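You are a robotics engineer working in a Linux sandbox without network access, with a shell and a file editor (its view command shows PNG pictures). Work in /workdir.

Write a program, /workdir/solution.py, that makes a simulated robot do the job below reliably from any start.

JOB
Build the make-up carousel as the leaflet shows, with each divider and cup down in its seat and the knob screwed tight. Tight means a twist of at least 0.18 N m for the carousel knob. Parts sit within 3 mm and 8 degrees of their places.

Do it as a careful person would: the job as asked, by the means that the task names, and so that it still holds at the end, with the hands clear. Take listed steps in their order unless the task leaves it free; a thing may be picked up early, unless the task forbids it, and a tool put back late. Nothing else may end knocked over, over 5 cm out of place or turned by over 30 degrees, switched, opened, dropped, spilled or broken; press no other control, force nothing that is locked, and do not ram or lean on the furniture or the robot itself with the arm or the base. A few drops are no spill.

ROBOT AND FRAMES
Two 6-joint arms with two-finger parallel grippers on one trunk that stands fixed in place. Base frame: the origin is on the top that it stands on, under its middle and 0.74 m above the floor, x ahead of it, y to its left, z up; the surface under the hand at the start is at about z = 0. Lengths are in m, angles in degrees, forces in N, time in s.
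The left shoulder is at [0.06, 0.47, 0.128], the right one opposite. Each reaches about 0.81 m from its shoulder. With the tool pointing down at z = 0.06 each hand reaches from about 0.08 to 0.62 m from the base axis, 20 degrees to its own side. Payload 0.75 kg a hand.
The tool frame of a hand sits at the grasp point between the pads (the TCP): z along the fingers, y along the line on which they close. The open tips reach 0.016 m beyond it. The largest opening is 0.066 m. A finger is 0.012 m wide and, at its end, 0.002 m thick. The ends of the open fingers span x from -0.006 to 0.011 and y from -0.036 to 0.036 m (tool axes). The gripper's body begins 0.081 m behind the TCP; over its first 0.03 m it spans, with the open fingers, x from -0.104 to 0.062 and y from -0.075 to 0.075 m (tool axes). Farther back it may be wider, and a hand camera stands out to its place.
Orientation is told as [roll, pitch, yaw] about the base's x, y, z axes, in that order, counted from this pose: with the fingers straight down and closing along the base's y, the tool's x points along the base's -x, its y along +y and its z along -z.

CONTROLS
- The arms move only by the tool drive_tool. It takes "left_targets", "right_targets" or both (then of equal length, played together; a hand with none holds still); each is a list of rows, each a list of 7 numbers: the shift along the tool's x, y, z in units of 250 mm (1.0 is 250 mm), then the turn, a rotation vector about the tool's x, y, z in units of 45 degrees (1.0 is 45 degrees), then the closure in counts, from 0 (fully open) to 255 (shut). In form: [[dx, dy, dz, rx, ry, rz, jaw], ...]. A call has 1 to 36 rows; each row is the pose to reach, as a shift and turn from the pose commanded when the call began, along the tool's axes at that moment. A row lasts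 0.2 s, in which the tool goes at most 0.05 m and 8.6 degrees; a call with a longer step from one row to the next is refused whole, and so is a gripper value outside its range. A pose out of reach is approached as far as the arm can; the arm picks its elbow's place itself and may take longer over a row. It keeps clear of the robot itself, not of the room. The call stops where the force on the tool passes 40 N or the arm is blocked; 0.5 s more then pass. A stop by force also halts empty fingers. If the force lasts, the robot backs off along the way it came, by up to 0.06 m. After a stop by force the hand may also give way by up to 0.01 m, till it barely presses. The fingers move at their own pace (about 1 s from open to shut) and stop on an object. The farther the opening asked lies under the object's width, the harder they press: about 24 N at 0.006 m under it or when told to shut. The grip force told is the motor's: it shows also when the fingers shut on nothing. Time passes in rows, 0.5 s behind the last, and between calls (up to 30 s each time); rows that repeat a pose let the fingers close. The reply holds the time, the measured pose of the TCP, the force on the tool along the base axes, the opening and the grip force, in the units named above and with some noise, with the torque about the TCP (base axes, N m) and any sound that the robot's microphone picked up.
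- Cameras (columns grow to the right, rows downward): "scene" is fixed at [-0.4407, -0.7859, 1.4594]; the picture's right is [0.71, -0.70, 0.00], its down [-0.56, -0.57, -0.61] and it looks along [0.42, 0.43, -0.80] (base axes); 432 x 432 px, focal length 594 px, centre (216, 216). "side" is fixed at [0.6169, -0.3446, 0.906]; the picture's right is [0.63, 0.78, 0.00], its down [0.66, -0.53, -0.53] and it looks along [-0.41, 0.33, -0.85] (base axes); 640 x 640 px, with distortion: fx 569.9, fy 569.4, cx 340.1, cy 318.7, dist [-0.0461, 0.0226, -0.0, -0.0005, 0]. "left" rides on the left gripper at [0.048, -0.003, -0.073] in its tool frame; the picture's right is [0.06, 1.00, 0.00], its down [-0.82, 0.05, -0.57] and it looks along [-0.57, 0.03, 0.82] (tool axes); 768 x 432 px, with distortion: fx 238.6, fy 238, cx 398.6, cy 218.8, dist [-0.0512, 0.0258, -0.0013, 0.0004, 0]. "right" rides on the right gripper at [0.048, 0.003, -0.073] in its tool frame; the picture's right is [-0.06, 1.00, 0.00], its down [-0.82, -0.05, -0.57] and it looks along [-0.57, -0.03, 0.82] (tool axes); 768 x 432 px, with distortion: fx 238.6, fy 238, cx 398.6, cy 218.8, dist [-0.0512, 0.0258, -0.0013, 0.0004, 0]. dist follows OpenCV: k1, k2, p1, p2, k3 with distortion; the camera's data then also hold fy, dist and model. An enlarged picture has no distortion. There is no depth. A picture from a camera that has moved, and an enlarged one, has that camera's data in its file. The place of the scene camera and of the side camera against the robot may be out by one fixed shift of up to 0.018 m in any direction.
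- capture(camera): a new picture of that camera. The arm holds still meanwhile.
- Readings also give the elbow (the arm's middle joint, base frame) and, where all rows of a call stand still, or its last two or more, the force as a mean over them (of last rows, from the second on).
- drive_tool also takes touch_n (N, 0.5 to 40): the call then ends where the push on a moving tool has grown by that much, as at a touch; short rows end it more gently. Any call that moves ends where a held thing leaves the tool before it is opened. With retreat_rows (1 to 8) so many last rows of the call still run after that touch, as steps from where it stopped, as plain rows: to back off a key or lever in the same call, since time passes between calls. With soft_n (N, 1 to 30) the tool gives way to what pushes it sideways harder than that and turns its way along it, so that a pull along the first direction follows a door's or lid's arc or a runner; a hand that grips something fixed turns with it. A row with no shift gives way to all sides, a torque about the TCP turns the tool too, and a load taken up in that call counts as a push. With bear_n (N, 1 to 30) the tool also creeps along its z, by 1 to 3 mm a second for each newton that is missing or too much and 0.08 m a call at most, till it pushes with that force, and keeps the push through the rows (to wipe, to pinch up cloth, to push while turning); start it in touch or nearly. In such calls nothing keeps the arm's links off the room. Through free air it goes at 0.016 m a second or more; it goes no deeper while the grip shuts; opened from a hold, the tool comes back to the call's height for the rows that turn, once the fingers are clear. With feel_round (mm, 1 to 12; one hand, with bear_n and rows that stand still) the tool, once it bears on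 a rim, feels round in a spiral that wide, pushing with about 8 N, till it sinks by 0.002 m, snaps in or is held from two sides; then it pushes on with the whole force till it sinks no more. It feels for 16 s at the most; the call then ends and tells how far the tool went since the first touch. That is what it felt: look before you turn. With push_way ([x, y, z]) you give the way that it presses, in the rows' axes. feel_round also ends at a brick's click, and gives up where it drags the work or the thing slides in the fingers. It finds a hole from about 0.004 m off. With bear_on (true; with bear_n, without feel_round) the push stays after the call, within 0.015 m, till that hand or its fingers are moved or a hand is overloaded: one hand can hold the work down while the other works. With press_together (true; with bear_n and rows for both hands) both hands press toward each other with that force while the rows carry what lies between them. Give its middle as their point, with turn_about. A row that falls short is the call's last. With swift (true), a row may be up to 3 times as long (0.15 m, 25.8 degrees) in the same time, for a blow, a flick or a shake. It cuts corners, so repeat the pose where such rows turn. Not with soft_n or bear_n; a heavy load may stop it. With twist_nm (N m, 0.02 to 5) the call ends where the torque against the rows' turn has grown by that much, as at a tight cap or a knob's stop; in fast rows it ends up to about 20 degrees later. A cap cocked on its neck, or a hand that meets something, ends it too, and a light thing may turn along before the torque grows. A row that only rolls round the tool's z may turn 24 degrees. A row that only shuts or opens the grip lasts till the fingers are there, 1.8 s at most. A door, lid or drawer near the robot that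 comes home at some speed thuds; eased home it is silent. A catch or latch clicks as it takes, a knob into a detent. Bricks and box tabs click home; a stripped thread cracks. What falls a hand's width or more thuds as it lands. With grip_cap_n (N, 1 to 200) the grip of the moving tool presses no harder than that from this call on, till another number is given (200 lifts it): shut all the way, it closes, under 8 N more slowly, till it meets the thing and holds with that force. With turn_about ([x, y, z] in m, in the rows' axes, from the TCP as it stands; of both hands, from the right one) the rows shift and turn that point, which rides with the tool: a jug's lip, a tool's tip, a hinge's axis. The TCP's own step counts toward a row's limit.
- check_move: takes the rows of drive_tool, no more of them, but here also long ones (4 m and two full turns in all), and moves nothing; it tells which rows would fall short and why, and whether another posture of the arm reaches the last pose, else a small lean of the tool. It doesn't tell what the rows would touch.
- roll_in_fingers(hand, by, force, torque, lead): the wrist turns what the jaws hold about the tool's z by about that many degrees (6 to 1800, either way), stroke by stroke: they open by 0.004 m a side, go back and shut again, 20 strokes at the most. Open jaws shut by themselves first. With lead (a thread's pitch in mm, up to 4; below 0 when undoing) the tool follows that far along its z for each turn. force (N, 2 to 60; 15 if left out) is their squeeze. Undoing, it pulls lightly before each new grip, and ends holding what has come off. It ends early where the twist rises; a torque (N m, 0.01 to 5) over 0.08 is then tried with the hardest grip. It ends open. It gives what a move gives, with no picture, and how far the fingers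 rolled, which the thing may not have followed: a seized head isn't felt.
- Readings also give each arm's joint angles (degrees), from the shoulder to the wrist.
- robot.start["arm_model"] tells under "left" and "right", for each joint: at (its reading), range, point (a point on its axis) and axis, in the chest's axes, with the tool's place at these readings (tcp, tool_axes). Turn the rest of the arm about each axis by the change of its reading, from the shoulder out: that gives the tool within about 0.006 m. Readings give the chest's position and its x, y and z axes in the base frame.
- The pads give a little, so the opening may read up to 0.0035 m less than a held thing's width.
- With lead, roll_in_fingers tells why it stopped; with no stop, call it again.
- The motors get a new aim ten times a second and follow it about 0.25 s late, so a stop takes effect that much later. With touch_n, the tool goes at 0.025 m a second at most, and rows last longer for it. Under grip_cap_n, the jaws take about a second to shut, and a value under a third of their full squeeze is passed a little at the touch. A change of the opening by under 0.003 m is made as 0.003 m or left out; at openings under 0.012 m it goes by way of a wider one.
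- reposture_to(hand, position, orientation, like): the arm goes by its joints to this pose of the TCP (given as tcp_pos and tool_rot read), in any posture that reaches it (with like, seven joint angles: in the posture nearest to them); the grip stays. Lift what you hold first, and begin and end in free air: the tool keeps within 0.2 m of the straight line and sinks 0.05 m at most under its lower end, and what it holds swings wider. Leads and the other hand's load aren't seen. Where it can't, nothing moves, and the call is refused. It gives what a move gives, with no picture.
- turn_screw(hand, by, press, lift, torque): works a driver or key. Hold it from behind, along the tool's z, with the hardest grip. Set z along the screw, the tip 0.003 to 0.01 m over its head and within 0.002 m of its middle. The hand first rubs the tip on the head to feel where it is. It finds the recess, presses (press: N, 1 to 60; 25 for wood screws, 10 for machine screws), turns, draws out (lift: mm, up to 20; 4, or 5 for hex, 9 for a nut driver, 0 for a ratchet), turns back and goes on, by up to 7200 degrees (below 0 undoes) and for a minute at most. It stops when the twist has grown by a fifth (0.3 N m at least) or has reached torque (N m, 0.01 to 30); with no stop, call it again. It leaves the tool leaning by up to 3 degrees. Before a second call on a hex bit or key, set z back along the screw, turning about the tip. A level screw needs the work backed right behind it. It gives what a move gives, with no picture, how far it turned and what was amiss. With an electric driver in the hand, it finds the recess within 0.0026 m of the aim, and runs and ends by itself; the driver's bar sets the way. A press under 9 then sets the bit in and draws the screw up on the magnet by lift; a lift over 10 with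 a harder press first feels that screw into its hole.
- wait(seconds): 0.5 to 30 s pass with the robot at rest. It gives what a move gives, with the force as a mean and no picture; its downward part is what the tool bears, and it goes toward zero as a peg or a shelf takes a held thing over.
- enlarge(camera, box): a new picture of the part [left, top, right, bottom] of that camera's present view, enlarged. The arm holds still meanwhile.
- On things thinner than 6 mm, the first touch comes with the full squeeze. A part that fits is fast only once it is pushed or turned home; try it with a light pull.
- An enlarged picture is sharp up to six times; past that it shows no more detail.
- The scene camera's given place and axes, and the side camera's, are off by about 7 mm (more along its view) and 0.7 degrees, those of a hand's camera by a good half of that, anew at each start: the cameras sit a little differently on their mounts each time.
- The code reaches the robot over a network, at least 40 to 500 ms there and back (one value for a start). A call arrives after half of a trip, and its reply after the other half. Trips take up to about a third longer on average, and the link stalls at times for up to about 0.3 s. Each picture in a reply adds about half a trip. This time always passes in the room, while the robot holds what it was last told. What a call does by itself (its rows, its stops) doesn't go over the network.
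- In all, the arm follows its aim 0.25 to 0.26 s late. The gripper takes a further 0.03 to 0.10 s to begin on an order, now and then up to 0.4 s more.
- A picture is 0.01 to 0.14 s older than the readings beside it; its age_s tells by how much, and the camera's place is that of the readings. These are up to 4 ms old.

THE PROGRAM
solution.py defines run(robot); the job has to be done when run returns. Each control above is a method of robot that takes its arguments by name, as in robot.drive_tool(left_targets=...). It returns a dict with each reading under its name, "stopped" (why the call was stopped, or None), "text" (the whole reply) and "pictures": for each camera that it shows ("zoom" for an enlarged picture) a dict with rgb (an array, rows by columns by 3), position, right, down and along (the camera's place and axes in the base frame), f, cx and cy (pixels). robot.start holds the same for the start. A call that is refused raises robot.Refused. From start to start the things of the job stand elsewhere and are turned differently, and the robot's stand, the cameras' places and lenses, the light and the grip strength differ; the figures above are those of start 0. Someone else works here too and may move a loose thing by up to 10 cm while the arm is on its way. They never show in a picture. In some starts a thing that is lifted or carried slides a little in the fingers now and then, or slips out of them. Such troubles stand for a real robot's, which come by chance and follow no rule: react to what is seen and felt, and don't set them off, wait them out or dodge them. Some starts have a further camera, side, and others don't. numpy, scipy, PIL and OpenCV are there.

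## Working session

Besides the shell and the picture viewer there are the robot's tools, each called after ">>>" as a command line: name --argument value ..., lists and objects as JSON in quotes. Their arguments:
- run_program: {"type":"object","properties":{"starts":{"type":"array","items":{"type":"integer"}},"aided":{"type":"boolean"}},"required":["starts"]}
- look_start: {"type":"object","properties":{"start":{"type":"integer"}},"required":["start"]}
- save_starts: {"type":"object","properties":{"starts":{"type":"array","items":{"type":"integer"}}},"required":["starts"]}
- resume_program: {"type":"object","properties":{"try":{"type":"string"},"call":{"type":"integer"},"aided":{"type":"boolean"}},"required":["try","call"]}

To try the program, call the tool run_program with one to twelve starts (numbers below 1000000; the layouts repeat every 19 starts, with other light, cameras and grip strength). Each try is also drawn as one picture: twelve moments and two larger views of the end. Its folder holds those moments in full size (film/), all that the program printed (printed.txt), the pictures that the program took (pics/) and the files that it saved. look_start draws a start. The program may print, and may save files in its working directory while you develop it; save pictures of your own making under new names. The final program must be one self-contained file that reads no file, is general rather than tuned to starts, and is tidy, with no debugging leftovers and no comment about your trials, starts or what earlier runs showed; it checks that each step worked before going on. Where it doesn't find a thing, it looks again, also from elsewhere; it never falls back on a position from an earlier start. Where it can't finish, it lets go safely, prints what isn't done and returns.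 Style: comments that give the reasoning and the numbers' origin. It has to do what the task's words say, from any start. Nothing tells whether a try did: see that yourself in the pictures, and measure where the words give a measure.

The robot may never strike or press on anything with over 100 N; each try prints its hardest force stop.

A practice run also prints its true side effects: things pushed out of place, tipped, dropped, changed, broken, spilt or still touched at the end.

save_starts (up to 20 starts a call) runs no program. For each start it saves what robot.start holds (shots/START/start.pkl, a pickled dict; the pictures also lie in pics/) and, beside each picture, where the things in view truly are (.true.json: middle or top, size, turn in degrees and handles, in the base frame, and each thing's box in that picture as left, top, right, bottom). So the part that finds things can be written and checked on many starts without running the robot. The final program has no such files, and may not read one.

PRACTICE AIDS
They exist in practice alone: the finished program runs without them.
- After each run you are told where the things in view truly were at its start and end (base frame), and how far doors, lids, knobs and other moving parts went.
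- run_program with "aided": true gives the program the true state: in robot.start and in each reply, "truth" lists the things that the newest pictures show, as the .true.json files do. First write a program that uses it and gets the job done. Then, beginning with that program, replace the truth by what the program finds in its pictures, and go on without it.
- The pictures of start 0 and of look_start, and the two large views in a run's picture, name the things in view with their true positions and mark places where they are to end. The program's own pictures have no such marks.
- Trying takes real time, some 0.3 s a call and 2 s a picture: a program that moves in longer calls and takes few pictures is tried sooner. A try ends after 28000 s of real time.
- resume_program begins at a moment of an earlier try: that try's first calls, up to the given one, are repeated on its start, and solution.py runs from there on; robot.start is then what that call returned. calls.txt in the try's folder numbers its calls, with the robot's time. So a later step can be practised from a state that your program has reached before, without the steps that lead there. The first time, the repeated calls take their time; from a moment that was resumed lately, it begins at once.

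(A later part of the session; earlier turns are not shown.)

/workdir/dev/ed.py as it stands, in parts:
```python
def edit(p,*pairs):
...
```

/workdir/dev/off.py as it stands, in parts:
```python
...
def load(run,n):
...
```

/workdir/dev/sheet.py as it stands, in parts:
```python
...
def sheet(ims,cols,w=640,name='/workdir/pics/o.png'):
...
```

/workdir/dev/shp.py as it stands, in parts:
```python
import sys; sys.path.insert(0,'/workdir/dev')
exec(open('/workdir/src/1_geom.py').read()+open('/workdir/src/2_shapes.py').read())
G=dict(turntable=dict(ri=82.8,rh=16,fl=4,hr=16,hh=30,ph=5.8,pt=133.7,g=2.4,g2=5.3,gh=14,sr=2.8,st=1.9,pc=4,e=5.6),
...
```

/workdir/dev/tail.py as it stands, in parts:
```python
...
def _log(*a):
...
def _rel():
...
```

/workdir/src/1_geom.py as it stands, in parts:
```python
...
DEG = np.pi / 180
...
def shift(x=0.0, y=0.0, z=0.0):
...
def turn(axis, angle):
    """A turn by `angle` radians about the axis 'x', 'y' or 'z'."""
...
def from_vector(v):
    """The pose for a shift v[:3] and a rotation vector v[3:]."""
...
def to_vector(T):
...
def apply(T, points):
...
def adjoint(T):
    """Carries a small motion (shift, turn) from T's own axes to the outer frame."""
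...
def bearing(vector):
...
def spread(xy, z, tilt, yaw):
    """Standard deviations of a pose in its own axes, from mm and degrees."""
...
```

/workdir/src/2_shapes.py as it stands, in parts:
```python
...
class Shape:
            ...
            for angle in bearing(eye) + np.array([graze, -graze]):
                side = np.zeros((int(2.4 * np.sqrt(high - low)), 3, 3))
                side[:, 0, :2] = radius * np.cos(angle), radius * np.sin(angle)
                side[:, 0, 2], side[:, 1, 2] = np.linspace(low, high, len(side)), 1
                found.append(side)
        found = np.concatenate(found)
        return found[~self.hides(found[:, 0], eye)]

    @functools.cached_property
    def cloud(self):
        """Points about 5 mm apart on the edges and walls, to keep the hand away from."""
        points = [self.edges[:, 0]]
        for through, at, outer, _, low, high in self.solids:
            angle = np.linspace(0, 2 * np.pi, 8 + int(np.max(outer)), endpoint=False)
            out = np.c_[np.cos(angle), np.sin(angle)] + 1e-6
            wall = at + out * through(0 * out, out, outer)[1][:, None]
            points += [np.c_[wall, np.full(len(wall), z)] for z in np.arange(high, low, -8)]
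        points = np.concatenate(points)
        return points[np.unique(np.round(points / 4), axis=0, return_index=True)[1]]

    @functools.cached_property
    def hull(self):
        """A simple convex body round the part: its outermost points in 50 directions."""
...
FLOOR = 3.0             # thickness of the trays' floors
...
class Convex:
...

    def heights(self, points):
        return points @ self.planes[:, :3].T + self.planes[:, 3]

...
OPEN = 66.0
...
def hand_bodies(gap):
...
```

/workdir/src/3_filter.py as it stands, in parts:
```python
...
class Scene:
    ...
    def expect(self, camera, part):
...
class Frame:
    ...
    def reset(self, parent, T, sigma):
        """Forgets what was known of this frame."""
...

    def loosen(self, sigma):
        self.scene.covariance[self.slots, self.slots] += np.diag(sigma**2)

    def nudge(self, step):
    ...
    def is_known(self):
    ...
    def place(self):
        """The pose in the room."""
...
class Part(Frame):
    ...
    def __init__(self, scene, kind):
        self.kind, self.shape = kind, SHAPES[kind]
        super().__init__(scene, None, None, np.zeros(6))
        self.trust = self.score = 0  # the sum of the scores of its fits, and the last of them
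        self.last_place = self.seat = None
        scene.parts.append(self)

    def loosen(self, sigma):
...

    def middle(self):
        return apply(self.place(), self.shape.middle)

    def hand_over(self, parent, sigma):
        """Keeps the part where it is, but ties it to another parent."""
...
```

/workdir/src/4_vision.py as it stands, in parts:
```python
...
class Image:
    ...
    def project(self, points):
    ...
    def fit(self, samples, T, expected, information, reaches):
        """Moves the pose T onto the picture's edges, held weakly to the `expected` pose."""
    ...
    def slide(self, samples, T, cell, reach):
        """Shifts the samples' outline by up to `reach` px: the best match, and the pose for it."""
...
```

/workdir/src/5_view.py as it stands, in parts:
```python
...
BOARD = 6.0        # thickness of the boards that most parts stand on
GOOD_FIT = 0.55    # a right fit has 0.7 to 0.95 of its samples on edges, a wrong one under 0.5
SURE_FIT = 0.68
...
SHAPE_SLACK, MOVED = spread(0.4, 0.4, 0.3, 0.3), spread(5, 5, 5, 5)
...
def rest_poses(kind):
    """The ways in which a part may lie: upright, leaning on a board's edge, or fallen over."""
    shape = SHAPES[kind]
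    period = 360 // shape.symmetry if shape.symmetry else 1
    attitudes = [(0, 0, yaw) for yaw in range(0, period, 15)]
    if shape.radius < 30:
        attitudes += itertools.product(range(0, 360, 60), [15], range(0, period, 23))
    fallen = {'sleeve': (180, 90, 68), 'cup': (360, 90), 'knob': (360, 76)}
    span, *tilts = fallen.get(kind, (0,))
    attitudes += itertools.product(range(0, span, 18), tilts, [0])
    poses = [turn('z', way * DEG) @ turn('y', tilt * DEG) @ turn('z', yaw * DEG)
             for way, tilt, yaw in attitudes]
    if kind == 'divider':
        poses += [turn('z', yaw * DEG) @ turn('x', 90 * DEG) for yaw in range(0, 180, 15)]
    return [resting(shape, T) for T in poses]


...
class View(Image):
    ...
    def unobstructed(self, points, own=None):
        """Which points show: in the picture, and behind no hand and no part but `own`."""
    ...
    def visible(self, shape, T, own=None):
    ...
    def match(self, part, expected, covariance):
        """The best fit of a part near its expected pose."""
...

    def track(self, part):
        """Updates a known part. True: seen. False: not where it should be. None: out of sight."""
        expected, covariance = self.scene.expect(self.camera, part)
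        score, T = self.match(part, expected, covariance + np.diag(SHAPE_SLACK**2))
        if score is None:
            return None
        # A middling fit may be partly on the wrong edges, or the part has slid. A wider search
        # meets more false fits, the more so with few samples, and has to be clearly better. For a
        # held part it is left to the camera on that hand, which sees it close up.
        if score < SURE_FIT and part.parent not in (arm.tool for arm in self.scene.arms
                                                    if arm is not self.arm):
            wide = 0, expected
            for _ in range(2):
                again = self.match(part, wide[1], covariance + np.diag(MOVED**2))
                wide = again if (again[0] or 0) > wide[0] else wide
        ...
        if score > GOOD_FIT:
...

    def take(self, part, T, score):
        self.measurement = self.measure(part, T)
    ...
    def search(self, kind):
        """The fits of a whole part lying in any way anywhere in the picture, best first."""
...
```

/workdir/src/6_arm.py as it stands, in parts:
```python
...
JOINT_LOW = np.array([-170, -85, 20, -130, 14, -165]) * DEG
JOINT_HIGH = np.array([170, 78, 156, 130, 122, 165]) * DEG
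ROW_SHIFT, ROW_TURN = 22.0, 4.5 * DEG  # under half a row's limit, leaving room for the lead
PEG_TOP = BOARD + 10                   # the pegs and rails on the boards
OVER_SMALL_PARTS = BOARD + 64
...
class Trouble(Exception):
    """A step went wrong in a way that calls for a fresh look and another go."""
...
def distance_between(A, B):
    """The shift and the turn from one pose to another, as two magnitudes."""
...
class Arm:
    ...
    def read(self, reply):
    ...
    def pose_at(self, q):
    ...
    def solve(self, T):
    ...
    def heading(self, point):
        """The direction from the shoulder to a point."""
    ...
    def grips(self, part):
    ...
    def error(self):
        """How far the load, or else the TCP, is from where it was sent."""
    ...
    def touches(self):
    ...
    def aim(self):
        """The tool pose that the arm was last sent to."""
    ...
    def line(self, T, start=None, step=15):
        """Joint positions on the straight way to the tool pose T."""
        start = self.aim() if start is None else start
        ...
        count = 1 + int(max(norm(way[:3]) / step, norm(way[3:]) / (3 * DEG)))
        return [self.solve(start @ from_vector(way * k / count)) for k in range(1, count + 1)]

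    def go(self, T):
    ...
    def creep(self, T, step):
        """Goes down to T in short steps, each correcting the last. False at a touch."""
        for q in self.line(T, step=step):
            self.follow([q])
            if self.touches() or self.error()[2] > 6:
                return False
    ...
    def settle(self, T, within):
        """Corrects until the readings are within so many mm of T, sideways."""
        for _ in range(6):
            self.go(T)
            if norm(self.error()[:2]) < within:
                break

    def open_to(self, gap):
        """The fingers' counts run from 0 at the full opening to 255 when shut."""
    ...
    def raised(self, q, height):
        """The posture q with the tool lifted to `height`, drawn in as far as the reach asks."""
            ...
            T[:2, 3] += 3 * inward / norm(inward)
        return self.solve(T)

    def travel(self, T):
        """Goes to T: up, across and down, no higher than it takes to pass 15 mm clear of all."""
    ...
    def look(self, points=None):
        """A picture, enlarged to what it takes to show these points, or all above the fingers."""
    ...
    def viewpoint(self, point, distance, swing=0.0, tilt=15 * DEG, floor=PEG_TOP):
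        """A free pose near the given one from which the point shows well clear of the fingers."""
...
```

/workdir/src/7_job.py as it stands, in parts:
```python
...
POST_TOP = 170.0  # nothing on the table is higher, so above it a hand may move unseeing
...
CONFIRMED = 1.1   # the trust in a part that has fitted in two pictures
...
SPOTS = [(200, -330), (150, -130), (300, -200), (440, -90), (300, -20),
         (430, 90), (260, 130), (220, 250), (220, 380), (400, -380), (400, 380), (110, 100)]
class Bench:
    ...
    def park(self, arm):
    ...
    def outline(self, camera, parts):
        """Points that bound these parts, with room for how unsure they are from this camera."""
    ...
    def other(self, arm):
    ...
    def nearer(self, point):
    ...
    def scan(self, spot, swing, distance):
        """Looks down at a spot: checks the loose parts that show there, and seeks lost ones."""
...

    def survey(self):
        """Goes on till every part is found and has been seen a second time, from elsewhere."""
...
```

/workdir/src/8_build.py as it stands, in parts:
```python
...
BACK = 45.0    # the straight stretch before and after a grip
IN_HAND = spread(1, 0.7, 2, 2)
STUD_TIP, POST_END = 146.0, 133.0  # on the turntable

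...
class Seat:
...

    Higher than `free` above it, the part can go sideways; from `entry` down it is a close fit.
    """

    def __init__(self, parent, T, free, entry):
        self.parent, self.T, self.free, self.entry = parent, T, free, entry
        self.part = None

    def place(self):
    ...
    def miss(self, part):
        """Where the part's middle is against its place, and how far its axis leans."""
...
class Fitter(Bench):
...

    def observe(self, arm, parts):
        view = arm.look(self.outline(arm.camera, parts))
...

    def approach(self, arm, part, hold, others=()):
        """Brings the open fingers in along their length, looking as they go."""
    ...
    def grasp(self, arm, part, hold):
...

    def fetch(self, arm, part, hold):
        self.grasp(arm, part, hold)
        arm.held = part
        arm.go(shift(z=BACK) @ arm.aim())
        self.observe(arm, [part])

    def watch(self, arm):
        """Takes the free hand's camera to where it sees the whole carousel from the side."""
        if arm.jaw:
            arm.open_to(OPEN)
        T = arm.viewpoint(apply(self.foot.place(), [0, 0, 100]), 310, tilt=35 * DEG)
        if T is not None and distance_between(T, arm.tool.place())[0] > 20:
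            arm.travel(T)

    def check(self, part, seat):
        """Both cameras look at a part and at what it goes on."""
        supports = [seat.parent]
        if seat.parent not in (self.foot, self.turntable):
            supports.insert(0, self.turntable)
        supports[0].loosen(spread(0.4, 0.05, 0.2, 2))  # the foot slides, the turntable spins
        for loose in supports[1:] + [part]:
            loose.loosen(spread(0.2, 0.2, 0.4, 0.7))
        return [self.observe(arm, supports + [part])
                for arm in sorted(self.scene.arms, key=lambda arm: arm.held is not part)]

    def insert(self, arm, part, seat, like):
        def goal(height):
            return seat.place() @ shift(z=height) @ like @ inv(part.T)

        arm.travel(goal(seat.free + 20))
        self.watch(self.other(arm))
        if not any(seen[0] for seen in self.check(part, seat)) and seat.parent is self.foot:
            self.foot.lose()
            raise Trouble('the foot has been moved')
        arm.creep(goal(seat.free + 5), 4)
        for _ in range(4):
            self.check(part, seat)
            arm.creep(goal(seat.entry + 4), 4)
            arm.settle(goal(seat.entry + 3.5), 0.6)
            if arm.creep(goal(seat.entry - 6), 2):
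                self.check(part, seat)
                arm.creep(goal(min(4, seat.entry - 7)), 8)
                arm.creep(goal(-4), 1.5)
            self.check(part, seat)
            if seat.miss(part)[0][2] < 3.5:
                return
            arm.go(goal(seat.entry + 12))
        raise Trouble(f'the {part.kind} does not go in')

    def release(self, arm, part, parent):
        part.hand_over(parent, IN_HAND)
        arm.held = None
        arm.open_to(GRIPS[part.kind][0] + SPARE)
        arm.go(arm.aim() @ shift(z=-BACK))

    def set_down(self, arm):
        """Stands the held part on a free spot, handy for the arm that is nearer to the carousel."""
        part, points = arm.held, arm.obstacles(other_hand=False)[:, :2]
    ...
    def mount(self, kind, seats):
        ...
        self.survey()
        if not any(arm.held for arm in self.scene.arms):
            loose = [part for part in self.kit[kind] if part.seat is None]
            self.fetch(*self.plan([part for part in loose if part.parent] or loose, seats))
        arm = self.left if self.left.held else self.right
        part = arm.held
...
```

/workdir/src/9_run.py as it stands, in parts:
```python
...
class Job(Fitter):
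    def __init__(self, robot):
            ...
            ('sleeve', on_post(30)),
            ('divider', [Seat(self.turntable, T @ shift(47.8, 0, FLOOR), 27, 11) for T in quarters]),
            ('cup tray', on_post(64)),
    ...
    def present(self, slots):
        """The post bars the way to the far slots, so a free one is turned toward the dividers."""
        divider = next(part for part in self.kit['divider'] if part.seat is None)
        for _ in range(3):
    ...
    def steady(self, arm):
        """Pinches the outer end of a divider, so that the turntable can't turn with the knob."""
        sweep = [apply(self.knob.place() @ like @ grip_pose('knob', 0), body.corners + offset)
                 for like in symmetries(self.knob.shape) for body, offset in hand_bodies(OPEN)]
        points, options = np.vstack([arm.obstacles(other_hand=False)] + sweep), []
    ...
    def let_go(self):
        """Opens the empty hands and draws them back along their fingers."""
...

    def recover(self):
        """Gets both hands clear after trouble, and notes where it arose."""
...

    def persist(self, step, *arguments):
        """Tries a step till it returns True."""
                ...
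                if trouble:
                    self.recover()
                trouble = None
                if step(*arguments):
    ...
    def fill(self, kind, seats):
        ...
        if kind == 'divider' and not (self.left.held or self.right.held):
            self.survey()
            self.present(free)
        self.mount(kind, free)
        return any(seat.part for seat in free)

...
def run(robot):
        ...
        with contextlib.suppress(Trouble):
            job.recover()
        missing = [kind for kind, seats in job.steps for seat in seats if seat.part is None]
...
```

```bash
cd /workdir; cat dev/tail.py dev/ed.py dev/sum.sh dev/seg.sh dev/sv.py dev/off.py dev/mk.py dev/t29.py dev/t28.py; ls runs | tail -20
```

```text
# ======================= development only =======================
import pickle as _pk, os as _os, time as _time, sys as _sys
np.set_printoptions(precision=2, suppress=True, linewidth=200)
_S = dict(n=0, view=None, notes=[], t0=_time.process_time())
def _log(*a):
    with open('dev.log', 'a') as f: print(*a, file=f)
def _flush():
    v = _S['view']
    if v is None: return
    im = v.raw[:, :, ::-1].copy()
    for shape, T, col, txt, S in _S['notes']:
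        if len(S):
            U = v.project(apply(T, S[:, 0]))
            for u in U: cv2.circle(im, tuple(np.round(np.clip(u, -999, 1999) * 16).astype(int)), 12, col, -1, cv2.LINE_AA, 4)
            cv2.putText(im, txt, tuple(np.clip(U.min(0), 12, 700).astype(int).tolist()), 0, 0.45, col, 1, cv2.LINE_AA)
    cv2.putText(im, f"{_S['n']} {v.arm.side}", (3, 425), 0, 0.6, (255, 255, 255), 2)
    _os.makedirs('v', exist_ok=True); cv2.imwrite(f"v/{_S['n']:03d}.jpg", im, [1, 88]); _S['view'] = None
def _wrap(cls, name):
    def deco(f):
        orig = getattr(cls, name); setattr(cls, name, lambda *a, **k: f(orig, *a, **k))
    return deco
@_wrap(View, '__init__')
def _(o, self, arm, picture):
    _flush(); o(self, arm, picture); self.raw = picture['rgb']; _S.update(n=_S['n'] + 1, view=self, notes=[]); _S['scene'] = arm.scene
    if 'calls' in _S: _snap(f"{_S['n']:03d}")
    _log(f"-- view {_S['n']} {arm.side} f={self.f:.0f} call {_S.get('calls')} cpu {_time.process_time() - _S['t0']:.0f}")
@_wrap(View, 'match')
def _(o, self, part, expected, cov):
    score, T = o(self, part, expected, cov)
    if score is not None:
        S = self.visible(part.shape, T, part)
        _S['notes'].append((part.shape, T, (0, 255, 0) if score >= GOOD_FIT else (0, 0, 255), f'{part.kind} {score:.2f}', S))
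        _log(f'   match {part.kind} {score:.2f} n={len(S)} d', to_vector(inv(expected) @ T) / spread(1, 1, 1, 1), 'sd', np.sqrt(np.diag(cov)) / spread(1, 1, 1, 1))
    return score, T
@_wrap(View, 'search')
def _(o, self, kind):
    r = o(self, kind); shape = SHAPES[kind]; done = []
    for k, (sc, T) in enumerate(r):
        W = self.camera.place() @ T; m = apply(W, shape.middle)
        if sc < (0.5 if k else 0.4) or any(norm(m - d) < 12 for d in done): continue
        done.append(m)
        _S['notes'].append((shape, T, (255, 255, 0) if sc >= GOOD_FIT + .05 else (255, 0, 255), f'{kind}? {sc:.2f}', self.visible(shape, T)))
        _log(f'   search {kind} {sc:.2f}', m.round(), f'lean {lean(W) / DEG:.0f} cov {self.coverage(shape, T):.2f} col {self.colour_share(shape, T):.2f}')
    return r
@_wrap(Part, 'lose')
def _(o, self):
    _log('   LOSE', self.kind, self.middle().round()); o(self)
@_wrap(Scene, 'update')
def _(o, self, camera, part, *a, **k):
    r = o(self, camera, part, *a, **k)
    if not r: _log('   SURPRISE', part.kind)
    return r
import io as _io, zlib as _zl
def _dumps(obj):
    class P(_pk.Pickler):
        def persistent_id(s, o):
            if isinstance(o, Shape): return ('shape', next(k for k, v in SHAPES.items() if v is o))
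            if o is _S.get('robot'): return ('robot', 0)
            if isinstance(o, type) and globals().get(o.__name__) is o and o.__module__ == Shape.__module__: return ('class', o.__name__)
            if isinstance(o, np.ndarray) and o.ndim == 3 and o.dtype == np.uint8: return ('none', 0)
    b = _io.BytesIO(); P(b).dump(obj); return _zl.compress(b.getvalue(), 1)
def _loads(data, robot=None):
    class U(_pk.Unpickler):
        def persistent_load(s, p): return {'shape': lambda: SHAPES[p[1]], 'robot': lambda: robot, 'class': lambda: globals()[p[1]], 'none': lambda: None}[p[0]]()
    return U(_io.BytesIO(_zl.decompress(data))).load()
def _snap(name):
    _os.makedirs('s', exist_ok=True); open(f's/{name}.pkl', 'wb').write(_dumps((_S['calls'], _S['bench'])))
@_wrap(Bench, '__init__')
def _(o, self, robot):
    _S['bench'] = self; _S['robot'] = robot; o(self, robot)
def _things(r):
    t = r.get('truth') or []
    if isinstance(t, dict): t = t.get('things') or [x for v in t.values() for x in (v.get('things', []) if isinstance(v, dict) else v if isinstance(v, list) else [])]
    if 'truth' in r and 'shown' not in _S: _S['shown'] = 1; _log('TRUTH', str(r['truth'])[:300])
    return [x for x in t if isinstance(x, dict) and 'centre' in x]
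class _Rec:
    def __init__(s, robot): s.r = robot; s.start = robot.start; s.Refused = robot.Refused; s.f = open('rec.txt', 'w'); s.t = open('truth.txt', 'w'); _S['calls'] = 0
    def __getattr__(s, name):
        def call(**k):
            r = getattr(s.r, name)(**k); _S['calls'] += 1; _S['last'] = r
            if name != 'enlarge': print(repr((_S['calls'], name, {x: v for x, v in k.items() if 'targets' not in x}, {x: v for x, v in r.items() if x not in ('pictures', 'text', 'truth') and 'chest' not in x and 'elbow' not in x})), file=s.f, flush=True)
            for t in _things(r):
                key = (t['name'], tuple(t['centre']), t.get('tilt'), t.get('yaw'))
                if key not in _S.setdefault('seen', set()):
                    _S['seen'].add(key); print(_S['calls'], t['name'], (1000 * np.array(t['centre'])).round().astype(int).tolist(), 'tilt', t.get('tilt'), 'yaw', t.get('yaw'), file=s.t, flush=True)
            if r.get('stopped'): _log('   STOPPED', _S['calls'], r['stopped'])
            odd = [x for x in r if x not in s.start and x not in ('stopped', 'text', 'pictures', 'truth') and 'mean' not in x and 'joints allow' not in x and 'cy of its own' not in x and 'so far' not in x]
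            if odd: _log('   NOTE', _S['calls'], {x: r[x] for x in odd})
            return r
        return call
def _state():
    sc = _S.get('scene')
    if not sc: return
    for a in sc.arms: _log(a.side, 'off', a.joints.offsets / DEG, 'mount', to_vector(inv(a.mount) @ a.camera.T) / spread(1, 1, 1, 1), 'sd', np.sqrt(np.diag(sc.covariance)[a.camera.slots])[:3], 'base', to_vector(inv(a.shoulder) @ a.base.T) / spread(1, 1, 1, 1))
    for p in sc.parts: _log('PART', p.kind, *(() if not p.is_known() else (p.middle(), f'lean {lean(p.place()) / DEG:.1f} yaw {bearing(p.place()[:, 0]) / DEG:.0f}')))
def _resume(robot):
    """The snapshot, among those embedded as _SNAPS, whose arms stand as robot.start says."""
    import base64
    options = [_loads(base64.b64decode(d), robot) for d in _SNAPS]
    calls, job = min(options, key=lambda o: sum(norm(a.q - inverse(inv(a.shoulder) @ read_pose(robot.start, a.side))) for a in o[1].scene.arms))
    _S.update(calls=calls, bench=job, robot=robot, scene=job.scene)
    for a in job.scene.arms: a.read(robot.start)
    return job
_run = run
def run(robot):
    import traceback
    open('dev.log', 'w').close()
    try: _run(_Rec(robot))
    except Exception: _log(traceback.format_exc())
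    finally: _flush(); _state(); _log(f"cpu {_time.process_time() - _S['t0']:.0f}")
def _rel():
    c = _S.get('ins')
    if not c: return ''
    part, seat, like = c
    return f"miss {to_vector(inv(seat.place()) @ part.place() @ inv(like)) / spread(1, 1, 1, 1)}" if part.T is not None else ''
@_wrap(Arm, 'follow')
def _(o, self, path, *a, **k):
    try: return o(self, path, *a, **k)
    finally:
        e = self.tool.place()[:3, 3] - self.pose_at(path[-1])[:3, 3]
        _log(f"   move {_S['calls']} {self.side} n={len(path)} at {self.tool.place()[:3, 3].round(1)} err {e} F {self.reply[self.side + '_force']} gap {self.gap:.1f}", _rel() if self.held else '')
@_wrap(Arm, 'open_to')
def _(o, self, gap):
    o(self, gap); _log(f"   jaw {_S['calls']} {self.side} {gap:.1f} -> {self.gap:.1f} grip {self.reply[self.side + '_gripper_force']}")
@_wrap(Fitter, 'insert')
def _(o, self, arm, part, seat, like):
    _S['ins'] = part, seat, like; _log('== insert', part.kind, 'in hand', to_vector(part.T @ _S['hold']) / spread(1, 1, 1, 1)); return o(self, arm, part, seat, like)
@_wrap(Fitter, 'check')
def _(o, self, *a):
    r = o(self, *a); _log('   CHECK', r, _rel()); return r
@_wrap(Fitter, 'fetch')
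def _(o, self, arm, part, hold, *a):
    _S['ins'] = None; _S['hold'] = hold; T = part.place() @ hold
    _log('== fetch', part.kind, arm.side, part.middle().round(), f'tilt {180 - lean(hold) / DEG:.0f} q', (arm.solve(T) / DEG).round()); return o(self, arm, part, hold, *a)
@_wrap(Fitter, 'mount')
def _(o, self, kind, *a):
    _snap(f"m{_S['calls']}"); _log('== mount', kind, 'call', _S['calls']); return o(self, kind, *a)
@_wrap(Fitter, 'spin')
def _(o, self, a):
    _S['ins'] = None; _snap(f"m{_S['calls']}"); _log('== spin', round(a / DEG), 'call', _S['calls']); return o(self, a)
@_wrap(Job, 'build')
def _(o, self):
    o(self); _snap(f"m{_S['calls']}"); _log('== built call', _S['calls'])
@_wrap(Job, 'stroke')
def _(o, self, arm, *a):
    r = o(self, arm, *a); _log('== stroke', _S['calls'], r, a[-1], f'q {(arm.q / DEG).round()}', self.knob.seat.miss(self.knob)[0]); return r
@_wrap(Job, 'fasten')
def _(o, self):
    _S['ins'] = None; _snap(f"m{_S['calls']}"); _log('== fasten call', _S['calls']); return o(self)
@_wrap(Trouble, '__init__')
def _(o, self, *a): _log('!! TROUBLE', *a); o(self, *a)
@_wrap(Arm, 'drive')
def _(o, self, aims, **k):
    q0 = self.q; qa = [inverse(inv(self.shoulder) @ T) for T in [self.command] + aims]; r = o(self, aims, **k)
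    with open('arm.txt', 'a') as f:
        print(repr((_S['calls'], self.side, self.reply['time'], self.held and self.held.kind, (q0 / DEG).round(3).tolist(), (np.array(qa) / DEG).round(3).tolist(), (self.q / DEG).round(3).tolist(), self.reply[self.side + '_force'], self.reply[self.side + '_moment'])), file=f)
    return r
@_wrap(Fitter, 'set_down')
def _(o, self, arm):
    _S['ins'] = None; _log('== set down call', _S['calls']); return o(self, arm)
def edit(p,*pairs):
    p='/workdir/'+p; s=open(p).read()
    for a,b in pairs:
        if isinstance(a,tuple):
            i=s.index(a[0]); j=s.index(a[1],i) if a[1] else len(s); s=s[:i]+b+s[j:]
        else:
            assert a in s,(p,a); s=s.replace(a,b)
    open(p,'w').write(s)
#!/bin/bash
# sum.sh RUN/START : condensed log
f=/workdir/runs/${1/\//_start}/dev.log
grep -E "^==|TROUBLE|LOSE|SURPRISE|STOPPED|NOTE|Error|^cpu|${2:-xxxx}" $f | grep -v "so far" | cut -c1-${3:-140}
#!/bin/bash
# seg.sh RUN/START FROMCALL TOCALL [width]: the log between two calls, merged with the truth
python3 - "$@" <<'P'
import sys,re
d='/workdir/runs/'+sys.argv[1].replace('/','_start'); a,b=int(sys.argv[2]),int(sys.argv[3]); w=int(sys.argv[4]) if len(sys.argv)>4 else 170
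T={}
for l in open(d+'/truth.txt'): T.setdefault(int(l.split()[0]),[]).append(re.sub('carousel |brush | tray|glide ','',l.strip()))
c=0
for l in open(d+'/dev.log'):
    m=re.search(r'(?:call|move|jaw) (\d+)',l)
    if m: c=int(m[1])
    if a<=c<=b:
        l=re.sub(r' sd \[.*','',l.rstrip()); l=re.sub(r'(\d\.\d)\d+',r'\1',l); l=re.sub(r'\s+',' ',l).replace('[ ','[').replace(' ]',']')
        if 'search' in l or 'so far' in l: continue
        print(l[:w])
        if m:
            for k in [k for k in T if a<=k<=c]: print('     T',' | '.join(x.split(' ',1)[1] for x in T.pop(k)))
P
# sv.py COLS W run:n run:n ... : sheet of overlays
import sys,cv2,glob
sys.path.insert(0,'/workdir/dev'); from sheet import sheet
ims=[]
for a in sys.argv[3:]:
    r,ns=a.split(':')
    for n in ns.split(','): ims.append(cv2.imread(f'/workdir/runs/{r.replace("/","_start")}/v/{int(n):03d}.jpg'))
sheet(ims,int(sys.argv[1]),int(sys.argv[2]))
# offline access to the views of a run:  bench, view = load('012/5', 21)
import sys,json,cv2,numpy as np
sys.dont_write_bytecode=True; sys.path.insert(0,'/workdir'); import solution as S
from solution import *
S._log=lambda *a:None; S._flush=lambda:None
def load(run,n):
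    import re
    d=f'/workdir/runs/{run.replace("/","_start")}'
    calls,bench=S._loads(open(f'{d}/s/{n:03d}.pkl','rb').read())
    side=re.search(rf'-- view {n} (\w+)',open(d+'/dev.log').read())[1]
    import glob; f=sorted(glob.glob(d+'/pics/*_zoom.png'),key=lambda f:int(f.split('/')[-1].split('_')[0]))[n-1-open(d+'/dev.log').read().count('-- view ')]
    pic=json.load(open(f[:-3]+'json')); pic['rgb']=cv2.imread(f)[:,:,::-1].copy()
    return bench,View(getattr(bench,side),pic)
# mk.py OUT.py BODY.py RUN/START:CALL ... : an extra dev file with embedded snapshots
import sys,base64
s=open(sys.argv[2]).read()+'\n_SNAPS = [\n'
for a in sys.argv[3:]:
    r,c=a.split(':'); s+=repr(base64.b64encode(open(f'/workdir/runs/{r.replace("/","_start")}/s/m{c}.pkl','rb').read()).decode())+',\n'
open(sys.argv[1],'w').write(s+']\n')
import sys,re,glob,time; sys.path.insert(0,'/workdir/dev'); from off import *; from sheet import sheet
def peg(R=6,H=10,r=3.6,c=2.4):
    s=Shape('wood',R,H,0); s.circle(R,0); s.circle(R,H-c); s.circle(r,H); s.tube(R,0,H-c,outline=True); s.tube(r,0,H); return s
P=peg()
def pegs(view,part,P):
    out=[]; to=inv(view.camera.place()); m=part.middle()
    for a in np.arange(12)*30*DEG:
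        T=to@shift(m[0]+31*np.cos(a),m[1]+31*np.sin(a),BOARD); sc=view.scale(P,T)
        S=P.samples(inv(T)[:3,3])
        _,T=view.slide(S,T,1,8*sc)
        s,T=view.refine(P,T,T,np.diag(spread(2,1,1,1)**2),3)
        out.append((s,T))
    return out
if __name__=='__main__':
  ims=[]
  for run in sys.argv[1:]:
    log=open(f'/workdir/runs/{run.replace("/","_start")}/dev.log').read().split('== fetch ring')[0]
    ns=[int(seg.split()[0]) for seg in log.split('-- view ')[1:] if re.search(r'match ring 0\.[6-9]',seg)]
    for n in ns[:2]:
        b,v=load(run,n); ring=b.kit['ring'][0]; v.track(ring)
        r=pegs(v,ring,P); im=v.raw[:,:,::-1].copy()
        u=v.project(apply(inv(v.camera.place()),ring.middle())); sc=v.f/apply(inv(v.camera.place()),ring.middle())[2]; k=3.2/sc
        M=np.array([[k,0,170-k*u[0]],[0,k,170-k*u[1]]]); im=cv2.warpAffine(im,M,(340,340),flags=cv2.INTER_CUBIC)
        for s,T in r:
            if s>0.25:
                p=M@np.r_[v.project(apply(T,[0,0,5])),1]; cv2.putText(im,f'{s:.2f}',(int(p[0])-15,int(p[1])+30),0,0.5,(0,255,0) if s>0.5 else (0,0,255),1); cv2.circle(im,(int(p[0]),int(p[1])),2,(255,0,0),-1)
        cv2.putText(im,f'{run} {n} {sc:.1f}',(3,15),0,0.5,(255,255,255),1); ims.append(im)
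  sheet(ims,6,256)
import re,glob,sys,numpy as np
# per descent through the rails' height: last miss above, and whether it got in
for f in sorted(sum((glob.glob(f'/workdir/runs/{r}_*/dev.log') for r in sys.argv[1:]),[])):
    log=open(f).read(); out=[]
    for seg in log.split('== insert divider')[1:]:
        seg=re.split(r'\n== |TROUBLE',seg)[0]; o=[]; prev=None; state='up'; hub=''
        for m in re.finditer(r'move (\d+) .*err \[(.*?)\] F (\[.*?\]) gap \S+ miss \[(.*?)\]',seg):
            v=np.array(m[4].split(),float); F=eval(m[3]); e=np.array(m[2].split(),float)
            if 22<v[2]<28 and (F[2]>7.5 or e[2]>4): hub='H'
            if state=='up' and v[2]<12: state='at'; first=v
            if state=='at':
                if v[2]<8: o.append(f'{hub}+({prev[0]:.1f},{prev[1]:.1f})' if prev[2]<12 else f'{hub}+({first[0]:.1f},{first[1]:.1f})'); state='in'; hub=''
                elif v[2]>14: o.append(f'{hub}-({first[0]:.1f},{first[1]:.1f})'); state='up'; hub=''
            elif state=='in' and v[2]>14: state='up'
            prev=v
        out.append(''.join(o) or hub)
    print(f.split('/')[3],' '.join(out)[:330])
028_start35
028_start36
028_start37
028_start38
028_start39
028_start45
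028_start48
029_start0
030_start30
030_start34
030_start35
030_start40
030_start41
030_start42
030_start43
030_start44
030_start45
030_start47
030_start48
030_start51
```

```bash
cd /workdir; python3 - <<'P'
import re,glob,numpy as np,collections,pickle
np.set_printoptions(precision=1,suppress=True,linewidth=200)
D=collections.defaultdict(list)
for f in glob.glob('runs/02[0-8]_*/dev.log')+glob.glob('runs/030_*/dev.log'):
    for m in re.finditer(r'== insert (.*?) in hand \[(.*?)\]',open(f).read()): D[m[1]].append(np.array(m[2].split(),float))
for k,v in D.items():
    v=np.array(v); print(k,len(v),'med',np.median(v,0),'q75',np.percentile(abs(v),75,axis=0),'q95',np.percentile(abs(v),95,axis=0))
s=pickle.load(open(sorted(glob.glob('shots/*/start.pkl'))[0],'rb'))
print([j['range'] for j in s['arm_model']['left']['joints']] if 'joints' in s['arm_model']['left'] else s['arm_model']['left'])
P
```

```text
ring 27 med [-0.2 -0.2 -0.8 -0.  -0.2  0. ] q75 [1.8 0.8 1.3 0.2 0.6 0.2] q95 [3.3 1.2 1.7 0.4 1.4 0.5]
turntable 26 med [-0.3 -0.  -1.1  0.1 -0.1 -0. ] q75 [0.8 0.7 1.5 0.2 0.2 0.2] q95 [1.1 1.  2.4 0.3 0.4 0.3]
sleeve 40 med [-0.2 -0.3 -0.7 -0.1  0.   0. ] q75 [1.7 0.8 1.  0.3 0.2 0.2] q95 [2.5 1.1 1.6 0.6 0.3 0.5]
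divider 108 med [ 0.3  0.1 -1.1  0.3 -0.2 -0.1] q75 [1.3 0.7 1.6 0.5 0.9 0.4] q95 [2.3 1.1 2.9 0.7 2.3 0.6]
cup tray 23 med [-0.1 -0.5 -0.3 -0.2 -0.3 -0.1] q75 [1.4 0.8 2.5 0.2 0.3 0.6] q95 [1.4 1.2 2.5 0.5 0.5 0.8]
cup 57 med [-0.9  0.2 -0.6 -0.  -0.2  0. ] q75 [1.6 0.8 1.  0.2 0.3 0.3] q95 [2.1 1.1 1.3 0.4 0.5 0.5]
dish 8 med [ 0.1 -0.4 -0.7 -0.2 -0.1 -0.1] q75 [0.7 0.7 1.2 0.3 0.3 0.2] q95 [1.2 1.  1.6 0.3 0.3 0.4]
knob 11 med [-0.3  0.5 -1.5  0.2  0.1 -0. ] q75 [0.9 0.7 1.6 0.4 0.2 0.2] q95 [1.2 1.  1.8 0.5 0.3 0.3]
{'at': [51.45, 14.77, 0.0, 64.65, 0.1, 101.51, 51.15], 'range': [[-175.0, 175.0], [-104.0, 70.0], [0.0, 0.0], [2.0, 178.0], [-175.0, 175.0], [-105.0, 126.0], [-175.0, 175.0]], 'point': [[0.06, 0.47, -0.048], [0.06, 0.47, 0.0], [0.06, 0.47, 0.0], [0.1436, 0.3651, 0.2749], [0.2661, 0.2114, 0.3116], [0.3274, 0.1345, 0.33], [0.3262, 0.1357, 0.2253]], 'axis': [[0.0, 0.0, -1.0], [0.782, 0.6232, 0.0], [0.0, 0.0, 0.0], [0.782, 0.6232, 0.0], [-0.6127, 0.7687, -0.1835], [0.7822, 0.623, -0.0017], [0.0115, -0.0117, 0.9999]], 'slides': [False, False, False, False, False, False, False], 'tcp': [0.3252, 0.1369, 0.1303], 'tool_axes': [[-0.9999, 0.0046, 0.0107], [0.0047, 0.9999, 0.0117], [-0.0107, 0.0117, -0.9999]]}
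```

```bash
cd /workdir; cp -r src /tmp/src_030; cat > /tmp/e1.py <<'P'
import sys; sys.path.insert(0,'/workdir/dev'); from ed import edit
edit('src/2_shapes.py',
('''    def heights(self, points):''','''    @functools.cached_property
    def cloud(self):
        """Points on the lines between the corners."""
        pairs = itertools.combinations(self.corners, 2)
        return np.vstack([np.linspace(a, b, 2 + int(norm(b - a) / 25)) for a, b in pairs])

    def heights(self, points):'''))
edit('src/3_filter.py',
('''    def loosen(self, sigma):
        self.scene.covariance[self.slots, self.slots] += np.diag(sigma**2)
''','''    def play(self, sigma):
        """The covariance of an unseen move of about that size."""
        return np.diag(sigma**2)

    def loosen(self, sigma):
        self.scene.covariance[self.slots, self.slots] += self.play(sigma)
'''),
(('''    def loosen(self, sigma):
        """A round part's''','''    def middle(self):'''),'''    def is_held(self):
        return any(self.parent is arm.tool for arm in self.scene.arms)

    def play(self, sigma):
        ways = np.eye(6)
        if self.is_held():  # it can slide along the pads, and swing about the line between them
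            ways = adjoint(inv(self.T)) * [1, 0.25, 1, 0.25, 1.4, 0.25]
        if not self.shape.symmetry:  # a round part's turn neither shows nor matters
            ways[5] = 0
        return ways * sigma**2 @ ways.T

    def lose(self):
        """Has the part sought anew, unless it is in the carousel, which is sought as a whole."""
        if self.seat is None and not any(part.parent is self for part in self.scene.parts):
            self.trust, self.last_place = 0, self.middle()
            self.reset(None, None, np.zeros(6))

'''),
('''        self.last_place = self.seat = None
''','''        self.last_place = self.seat = None
        self.given_up = False        # a search of the whole table has not brought it to light
'''))
edit('src/5_view.py',
('''    if shape.radius < 30:
        attitudes += itertools.product(range(0, 360, 60), [15], range(0, period, 23))
''','''    if kind not in ('foot', 'divider'):
        attitudes += itertools.product(range(0, 360, 60), [15 if shape.radius < 30 else 8],
                                       range(0, period, 23))
'''),
(('''    def track(self, part):''','''    def take(self'''),'''    def spun(self, part, T):
        """T turned about its axis to where the part matches best."""
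        turns = (T @ turn('z', angle) for angle in np.arange(-45, 45, 2) * DEG)
        views = ((self.visible(part.shape, T, part), T) for T in turns)
        return max((self.slide(samples, T, 2, 2) for samples, T in views if len(samples)),
                   key=lambda result: result[0], default=(0, T))[1]

    def track(self, part):
        """Updates a known part. True: seen. False: not where it should be. None: out of sight."""
        expected, covariance = self.scene.expect(self.camera, part)
        covariance += np.diag(SHAPE_SLACK**2)
        score, T = self.match(part, expected, covariance)
        if score is None:
            return None
        # A middling fit may be partly on the wrong edges, or the part has slid. A wider search
        # meets more false fits, the more so with few samples, and has to be clearly better.
        if score < SURE_FIT:
            wide = 0, expected
            for _ in range(2):
                again = self.match(part, wide[1], covariance + part.play(MOVED))
                wide = again if (again[0] or 0) > wide[0] else wide
            samples = len(self.visible(part.shape, wide[1], part))
            distant = part.is_held() and part.parent is not self.arm.tool
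            if wide[0] > max(score, SURE_FIT if distant else GOOD_FIT) + 0.05 + 3 / (samples + 1):
                score, T = wide
        # The long round rim of a tray gives a middling fit however the tray is turned.
        if score < SURE_FIT + 0.08 and part.kind in ('turntable', 'cup tray') and not part.is_held():
            again = self.match(part, self.spun(part, T), covariance + part.play(MOVED / 5))
            if (again[0] or 0) > max(score, GOOD_FIT) + 0.08:
                score, T = again
        if score > GOOD_FIT:
            self.take(part, T, score)
        return score > GOOD_FIT

'''))
edit('src/6_arm.py',
('''ROW_SHIFT, ROW_TURN''','''JOINT_END = JOINT_HIGH + 2 * DEG
ROW_SHIFT, ROW_TURN''') if False else ('''JOINT_HIGH = np.array([170, 78, 156, 130, 122, 165]) * DEG
''','''JOINT_HIGH = np.array([170, 78, 156, 130, 122, 165]) * DEG
JOINT_END = np.array([173, 80, 162, 173, 124, 173]) * DEG  # just short of the ranges' ends
'''),
('''        """Joint positions on the straight way to the tool pose T."""''','''        """Joint positions on the straight way to the tool pose T, as far as the joints go."""'''),
('''        return [self.solve(start @ from_vector(way * k / count)) for k in range(1, count + 1)]
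''','''        path = [self.solve(start @ from_vector(way * k / count)) for k in range(count + 1)]
        return list(np.clip(np.unwrap(path, axis=0)[1:], -JOINT_END, JOINT_END))
'''),
('''False at a touch."""
''','''False at a touch."""
        if (abs(self.solve(T)) > JOINT_END).any():
            raise Trouble(f'the {self.side} arm does not reach')
'''),
('''        """Corrects until the readings are within so many mm of T, sideways."""
        for _ in range(6):
            self.go(T)
            if norm(self.error()[:2]) < within:
                break
''','''        """Corrects until the readings are within so many mm of T, sideways. False at a touch."""
        for _ in range(6):
            self.go(T)
            if norm(self.error()[:2]) < within or self.touches():
                break
        return not self.touches()
'''),
('''body.corners + offset)
                           for body, offset in hand_bodies(other.gap)]''','''body.cloud + offset)
                           for body, offset in hand_bodies(other.gap)]'''),
('''        return self.solve(T)

    def travel''','''        return np.clip(self.solve(T), -JOINT_END, JOINT_END)

    def travel'''))
edit('src/7_job.py',
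(('''    def survey(self):''',None),'''    def survey(self, needed):
        """Seeks lost parts till each has been seen a second time, from elsewhere.

        What isn't found is left till its kind is needed: other parts may be hiding it till then.
        """
        def doubtful():
            return [part for part in self.scene.parts if part.trust < CONFIRMED
                    and (not part.given_up or part.kind in ('foot', needed))]

        for swing in np.array([0, 45, -45, 20, -20]) * DEG:
            for spot in [part.last_place for part in doubtful() if part.last_place is not None]:
                self.scan(spot * [1, 1, 0], swing, 300)
            for x, y in SPOTS:
                if any(part.trust < GOOD_FIT + 0.15 for part in doubtful()):
                    self.scan(np.array([x, y, 0]), swing, 300)
            for aside in np.array([50, -50]) * DEG:
                for part in doubtful():
                    if 0 < part.trust < CONFIRMED:
                        self.scan(part.middle(), swing + aside, 230)
        for part in doubtful():
            part.given_up = True
        for kind in 'foot', needed:
            if not any(part.is_known() and part.seat is None for part in self.kit[kind]):
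                raise Trouble(f'no {kind} is to be found')

    def observe(self, arm, parts):
        view = arm.look(self.outline(arm.camera, parts))
        return [view.track(part) for part in parts]

    def find_carousel(self):
        """Looks at the carousel from above. If it has been pushed or moved, it is sought widely."""
        top = next((part for part in (self.tray, self.turntable) if part.seat), self.foot)
        arm = min(self.scene.arms, key=lambda arm: (arm.held is not None,
                                                    arm is not self.nearer(top.middle())))
        self.park(self.other(arm))
        for doubt, swing in (3, 0), (3, 40), (50, -40), (0, 0):
            self.foot.loosen(spread(doubt, 0, 0, 0))
            T = arm.viewpoint(top.middle(), 330, swing * DEG, floor=POST_TOP + 20)
            if T is not None:
                arm.travel(T)
                if self.observe(arm, [top])[0]:
                    return
        top.lose()
        if top.is_known():
            raise Trouble('the carousel is not to be found')
'''))
edit('src/8_build.py',
('''IN_HAND = spread(1, 0.7, 2, 2)
''','''IN_HAND, LET_GO = spread(2, 1.5, 2, 2), spread(1, 0.7, 2, 2)
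'''),
('''    Higher than `free` above it, the part can go sideways; from `entry` down it is a close fit.
    """

    def __init__(self, parent, T, free, entry):
        self.parent, self.T, self.free, self.entry = parent, T, free, entry
''','''    Higher than `free` above it, the part can go sideways; from `entry` down it is a close fit.
    Between the two it is best kept `berth` along the seat's x.
    """

    def __init__(self, parent, T, free, entry, berth=0.0):
        self.parent, self.T, self.free, self.entry, self.berth = parent, T, free, entry, berth
'''),
(('''    def observe(self, arm, parts):''','''    def approach('''),''),
(('''    def fetch(self''','''    def check(self'''),'''    def fetch(self, arm, part, hold):
        self.grasp(arm, part, hold)
        # The pads bring the part to the middle between them, and square with them.
        off = to_vector(part.T @ hold) * [1, 0, 1, 0, 1, 0]
        part.reset(arm.tool, from_vector(off) @ inv(hold), IN_HAND)
        arm.held = part
        arm.go(shift(z=BACK) @ arm.aim())
        self.observe(arm, [part])

    def watch(self, arm, part):
        """Takes the free hand's camera to where it sees the whole carousel from the side.

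        The holding hand's camera sees a divider edge-on, so this one has to see its face.
        """
        if arm.jaw:
            arm.open_to(OPEN)
        middle, swing = apply(self.foot.place(), [0, 0, 100]), 0
        if part.kind == 'divider':
            swing = (bearing(part.place()[:, 0]) - arm.heading(middle)) % np.pi - np.pi / 2
        T = arm.viewpoint(middle, 310, np.clip(swing, -55 * DEG, 55 * DEG), tilt=35 * DEG)
        if T is not None and distance_between(T, arm.tool.place())[0] > 20:
            arm.travel(T)

'''),
('''        return [self.observe(arm, supports + [part])
                for arm in sorted(self.scene.arms, key=lambda arm: arm.held is not part)]
''','''        seen = [self.observe(arm, supports + [part])
                for arm in sorted(self.scene.arms, key=lambda arm: arm.held is not part)]
        if not any(any(results[:-1]) for results in seen):
            raise Trouble('the carousel has been moved')
'''),
(('''    def insert(self''','''    def release(self'''),'''    def insert(self, arm, part, seat, like):
        """Lowers the held part into its seat. Where it lands on something, it is lifted again."""
        def goal(height):
            berth = seat.berth if height > seat.entry + 8 else 0
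            return seat.place() @ shift(berth, 0, height) @ like @ inv(part.T)

        def lower():
            """Goes down in stages, with a look after each, and no further than the first touch."""
            for height in sorted({seat.free + 5, min(seat.free + 5, seat.entry + 9)}, reverse=True):
                if height < seat.miss(part)[0][2] + 3:
                    if not (arm.creep(goal(height), 4) and arm.settle(goal(height), 1)):
                        return
                    self.check(part, seat)
            if (arm.creep(goal(seat.entry + 4), 4) and arm.settle(goal(seat.entry + 3.5), 0.6)
                    and arm.creep(goal(seat.entry - 6), 2)):
                self.check(part, seat)
                if arm.creep(goal(min(4, seat.entry - 7)), 8):
                    arm.creep(goal(-4), 1.5)

        arm.travel(goal(seat.free + 20))
        self.watch(self.other(arm), part)
        self.check(part, seat)
        for _ in range(4):
            lower()
            self.check(part, seat)
            if seat.miss(part)[0][2] < 3.5:
                return
            arm.go(shift(z=12 + arm.error()[2]) @ arm.aim())
            self.check(part, seat)
        raise Trouble(f'the {part.kind} does not go in')

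'''),
('part.hand_over(parent, IN_HAND)','part.hand_over(parent, LET_GO)'),
('''        self.survey()
        if not any(arm.held for arm in self.scene.arms):
            loose = [part for part in self.kit[kind] if part.seat is None]
''','''        if not any(arm.held for arm in self.scene.arms):
            self.survey(kind)
            loose = [part for part in self.kit[kind] if part.is_known() and part.seat is None]
'''))
edit('src/9_run.py',
("T @ shift(47.8, 0, FLOOR), 27, 11) for T in quarters]),","T @ shift(47.8, 0, FLOOR), 27, 11, berth=2)\n                         for T in quarters]),"),
("self.kit['divider'] if part.seat is None)","self.kit['divider'] if part.is_known() and not part.seat)"),
("            self.survey()\n","            self.survey(kind)\n"),
(('''    def recover(self):''','''    def persist('''),'''    def get_clear(self):
        """Gets both hands out of the work after trouble, and notes where it arose."""
        for arm in self.scene.arms:
            arm.failures.append(arm.aim())
            if arm.held and not arm.grips(arm.held):
                arm.held.lose()
                arm.held = None
        self.let_go()
        for arm in self.scene.arms:
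            if arm.held:
                self.park(self.other(arm))
                rise = POST_TOP + 15 - arm.held.place()[2, 3]
                arm.go(arm.pose_at(arm.raised(arm.wanted, arm.aim()[2, 3] + rise)))

'''),
('''                    self.recover()
''','''                    self.get_clear()
                    if self.foot.is_known():
                        self.find_carousel()
'''),
('job.recover()','job.get_clear()'))
edit('dev/tail.py',("_log('   CHECK', r, _rel())","_log('   CHECK', _rel())"))
P
python3 /tmp/e1.py && ./build.sh && awk 'length>100{print FILENAME": "FNR}' src/*.py
```

```text
src/2_shapes.py: 281
src/5_view.py: 195
src/5_view.py: 250
src/6_arm.py: 113
src/8_build.py: 83
src/9_run.py: 39
src/9_run.py: 52
```

```bash
cd /workdir; cat > dev/t30.py <<'P'
import sys,re; sys.path.insert(0,'/workdir/dev'); from off import *; from sheet import sheet
ims=[]
for run in sys.argv[1:]:
    log=open(f'/workdir/runs/{run.replace("/","_start")}/dev.log').read().split('== fetch ring')[0]
    ns=[int(seg.split()[0]) for seg in log.split('-- view ')[1:] if re.search(r'(match|search) ring 0\.[6-9]',seg)]
    b,v=load(run,ns[-1]); ring=b.kit['ring'][0]; m=ring.middle()
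    g=np.mgrid[-90:90,-90:90].reshape(2,-1).T+m[:2]
    P=apply(inv(v.camera.place()),np.c_[g,np.full(len(g),BOARD+4)])
    U=v.project(P).astype(np.float32).reshape(180,180,2)
    free=v.unobstructed(P).reshape(180,180)
    im=cv2.remap(v.raw[:,:,::-1].copy(),U,None,cv2.INTER_LINEAR)
    e=cv2.remap(np.max(v.directions,0).astype(np.float32),U,None,cv2.INTER_LINEAR)
    e=np.dstack([e*255,e*255,np.where(free,e*255,120)]).astype(np.uint8)
    im=cv2.resize(np.vstack([im,e]),None,fx=1.4,fy=1.4); cv2.putText(im,run,(3,15),0,0.5,(255,255,255),1); ims.append(im)
sheet(ims,6,252)
P
rm -f pics/o.png; python3 dev/t30.py 030/30 030/34 030/35 030/40 030/41 030/42 030/43 030/44 030/45 030/47 030/48 030/51
```

```text
(no output)
```

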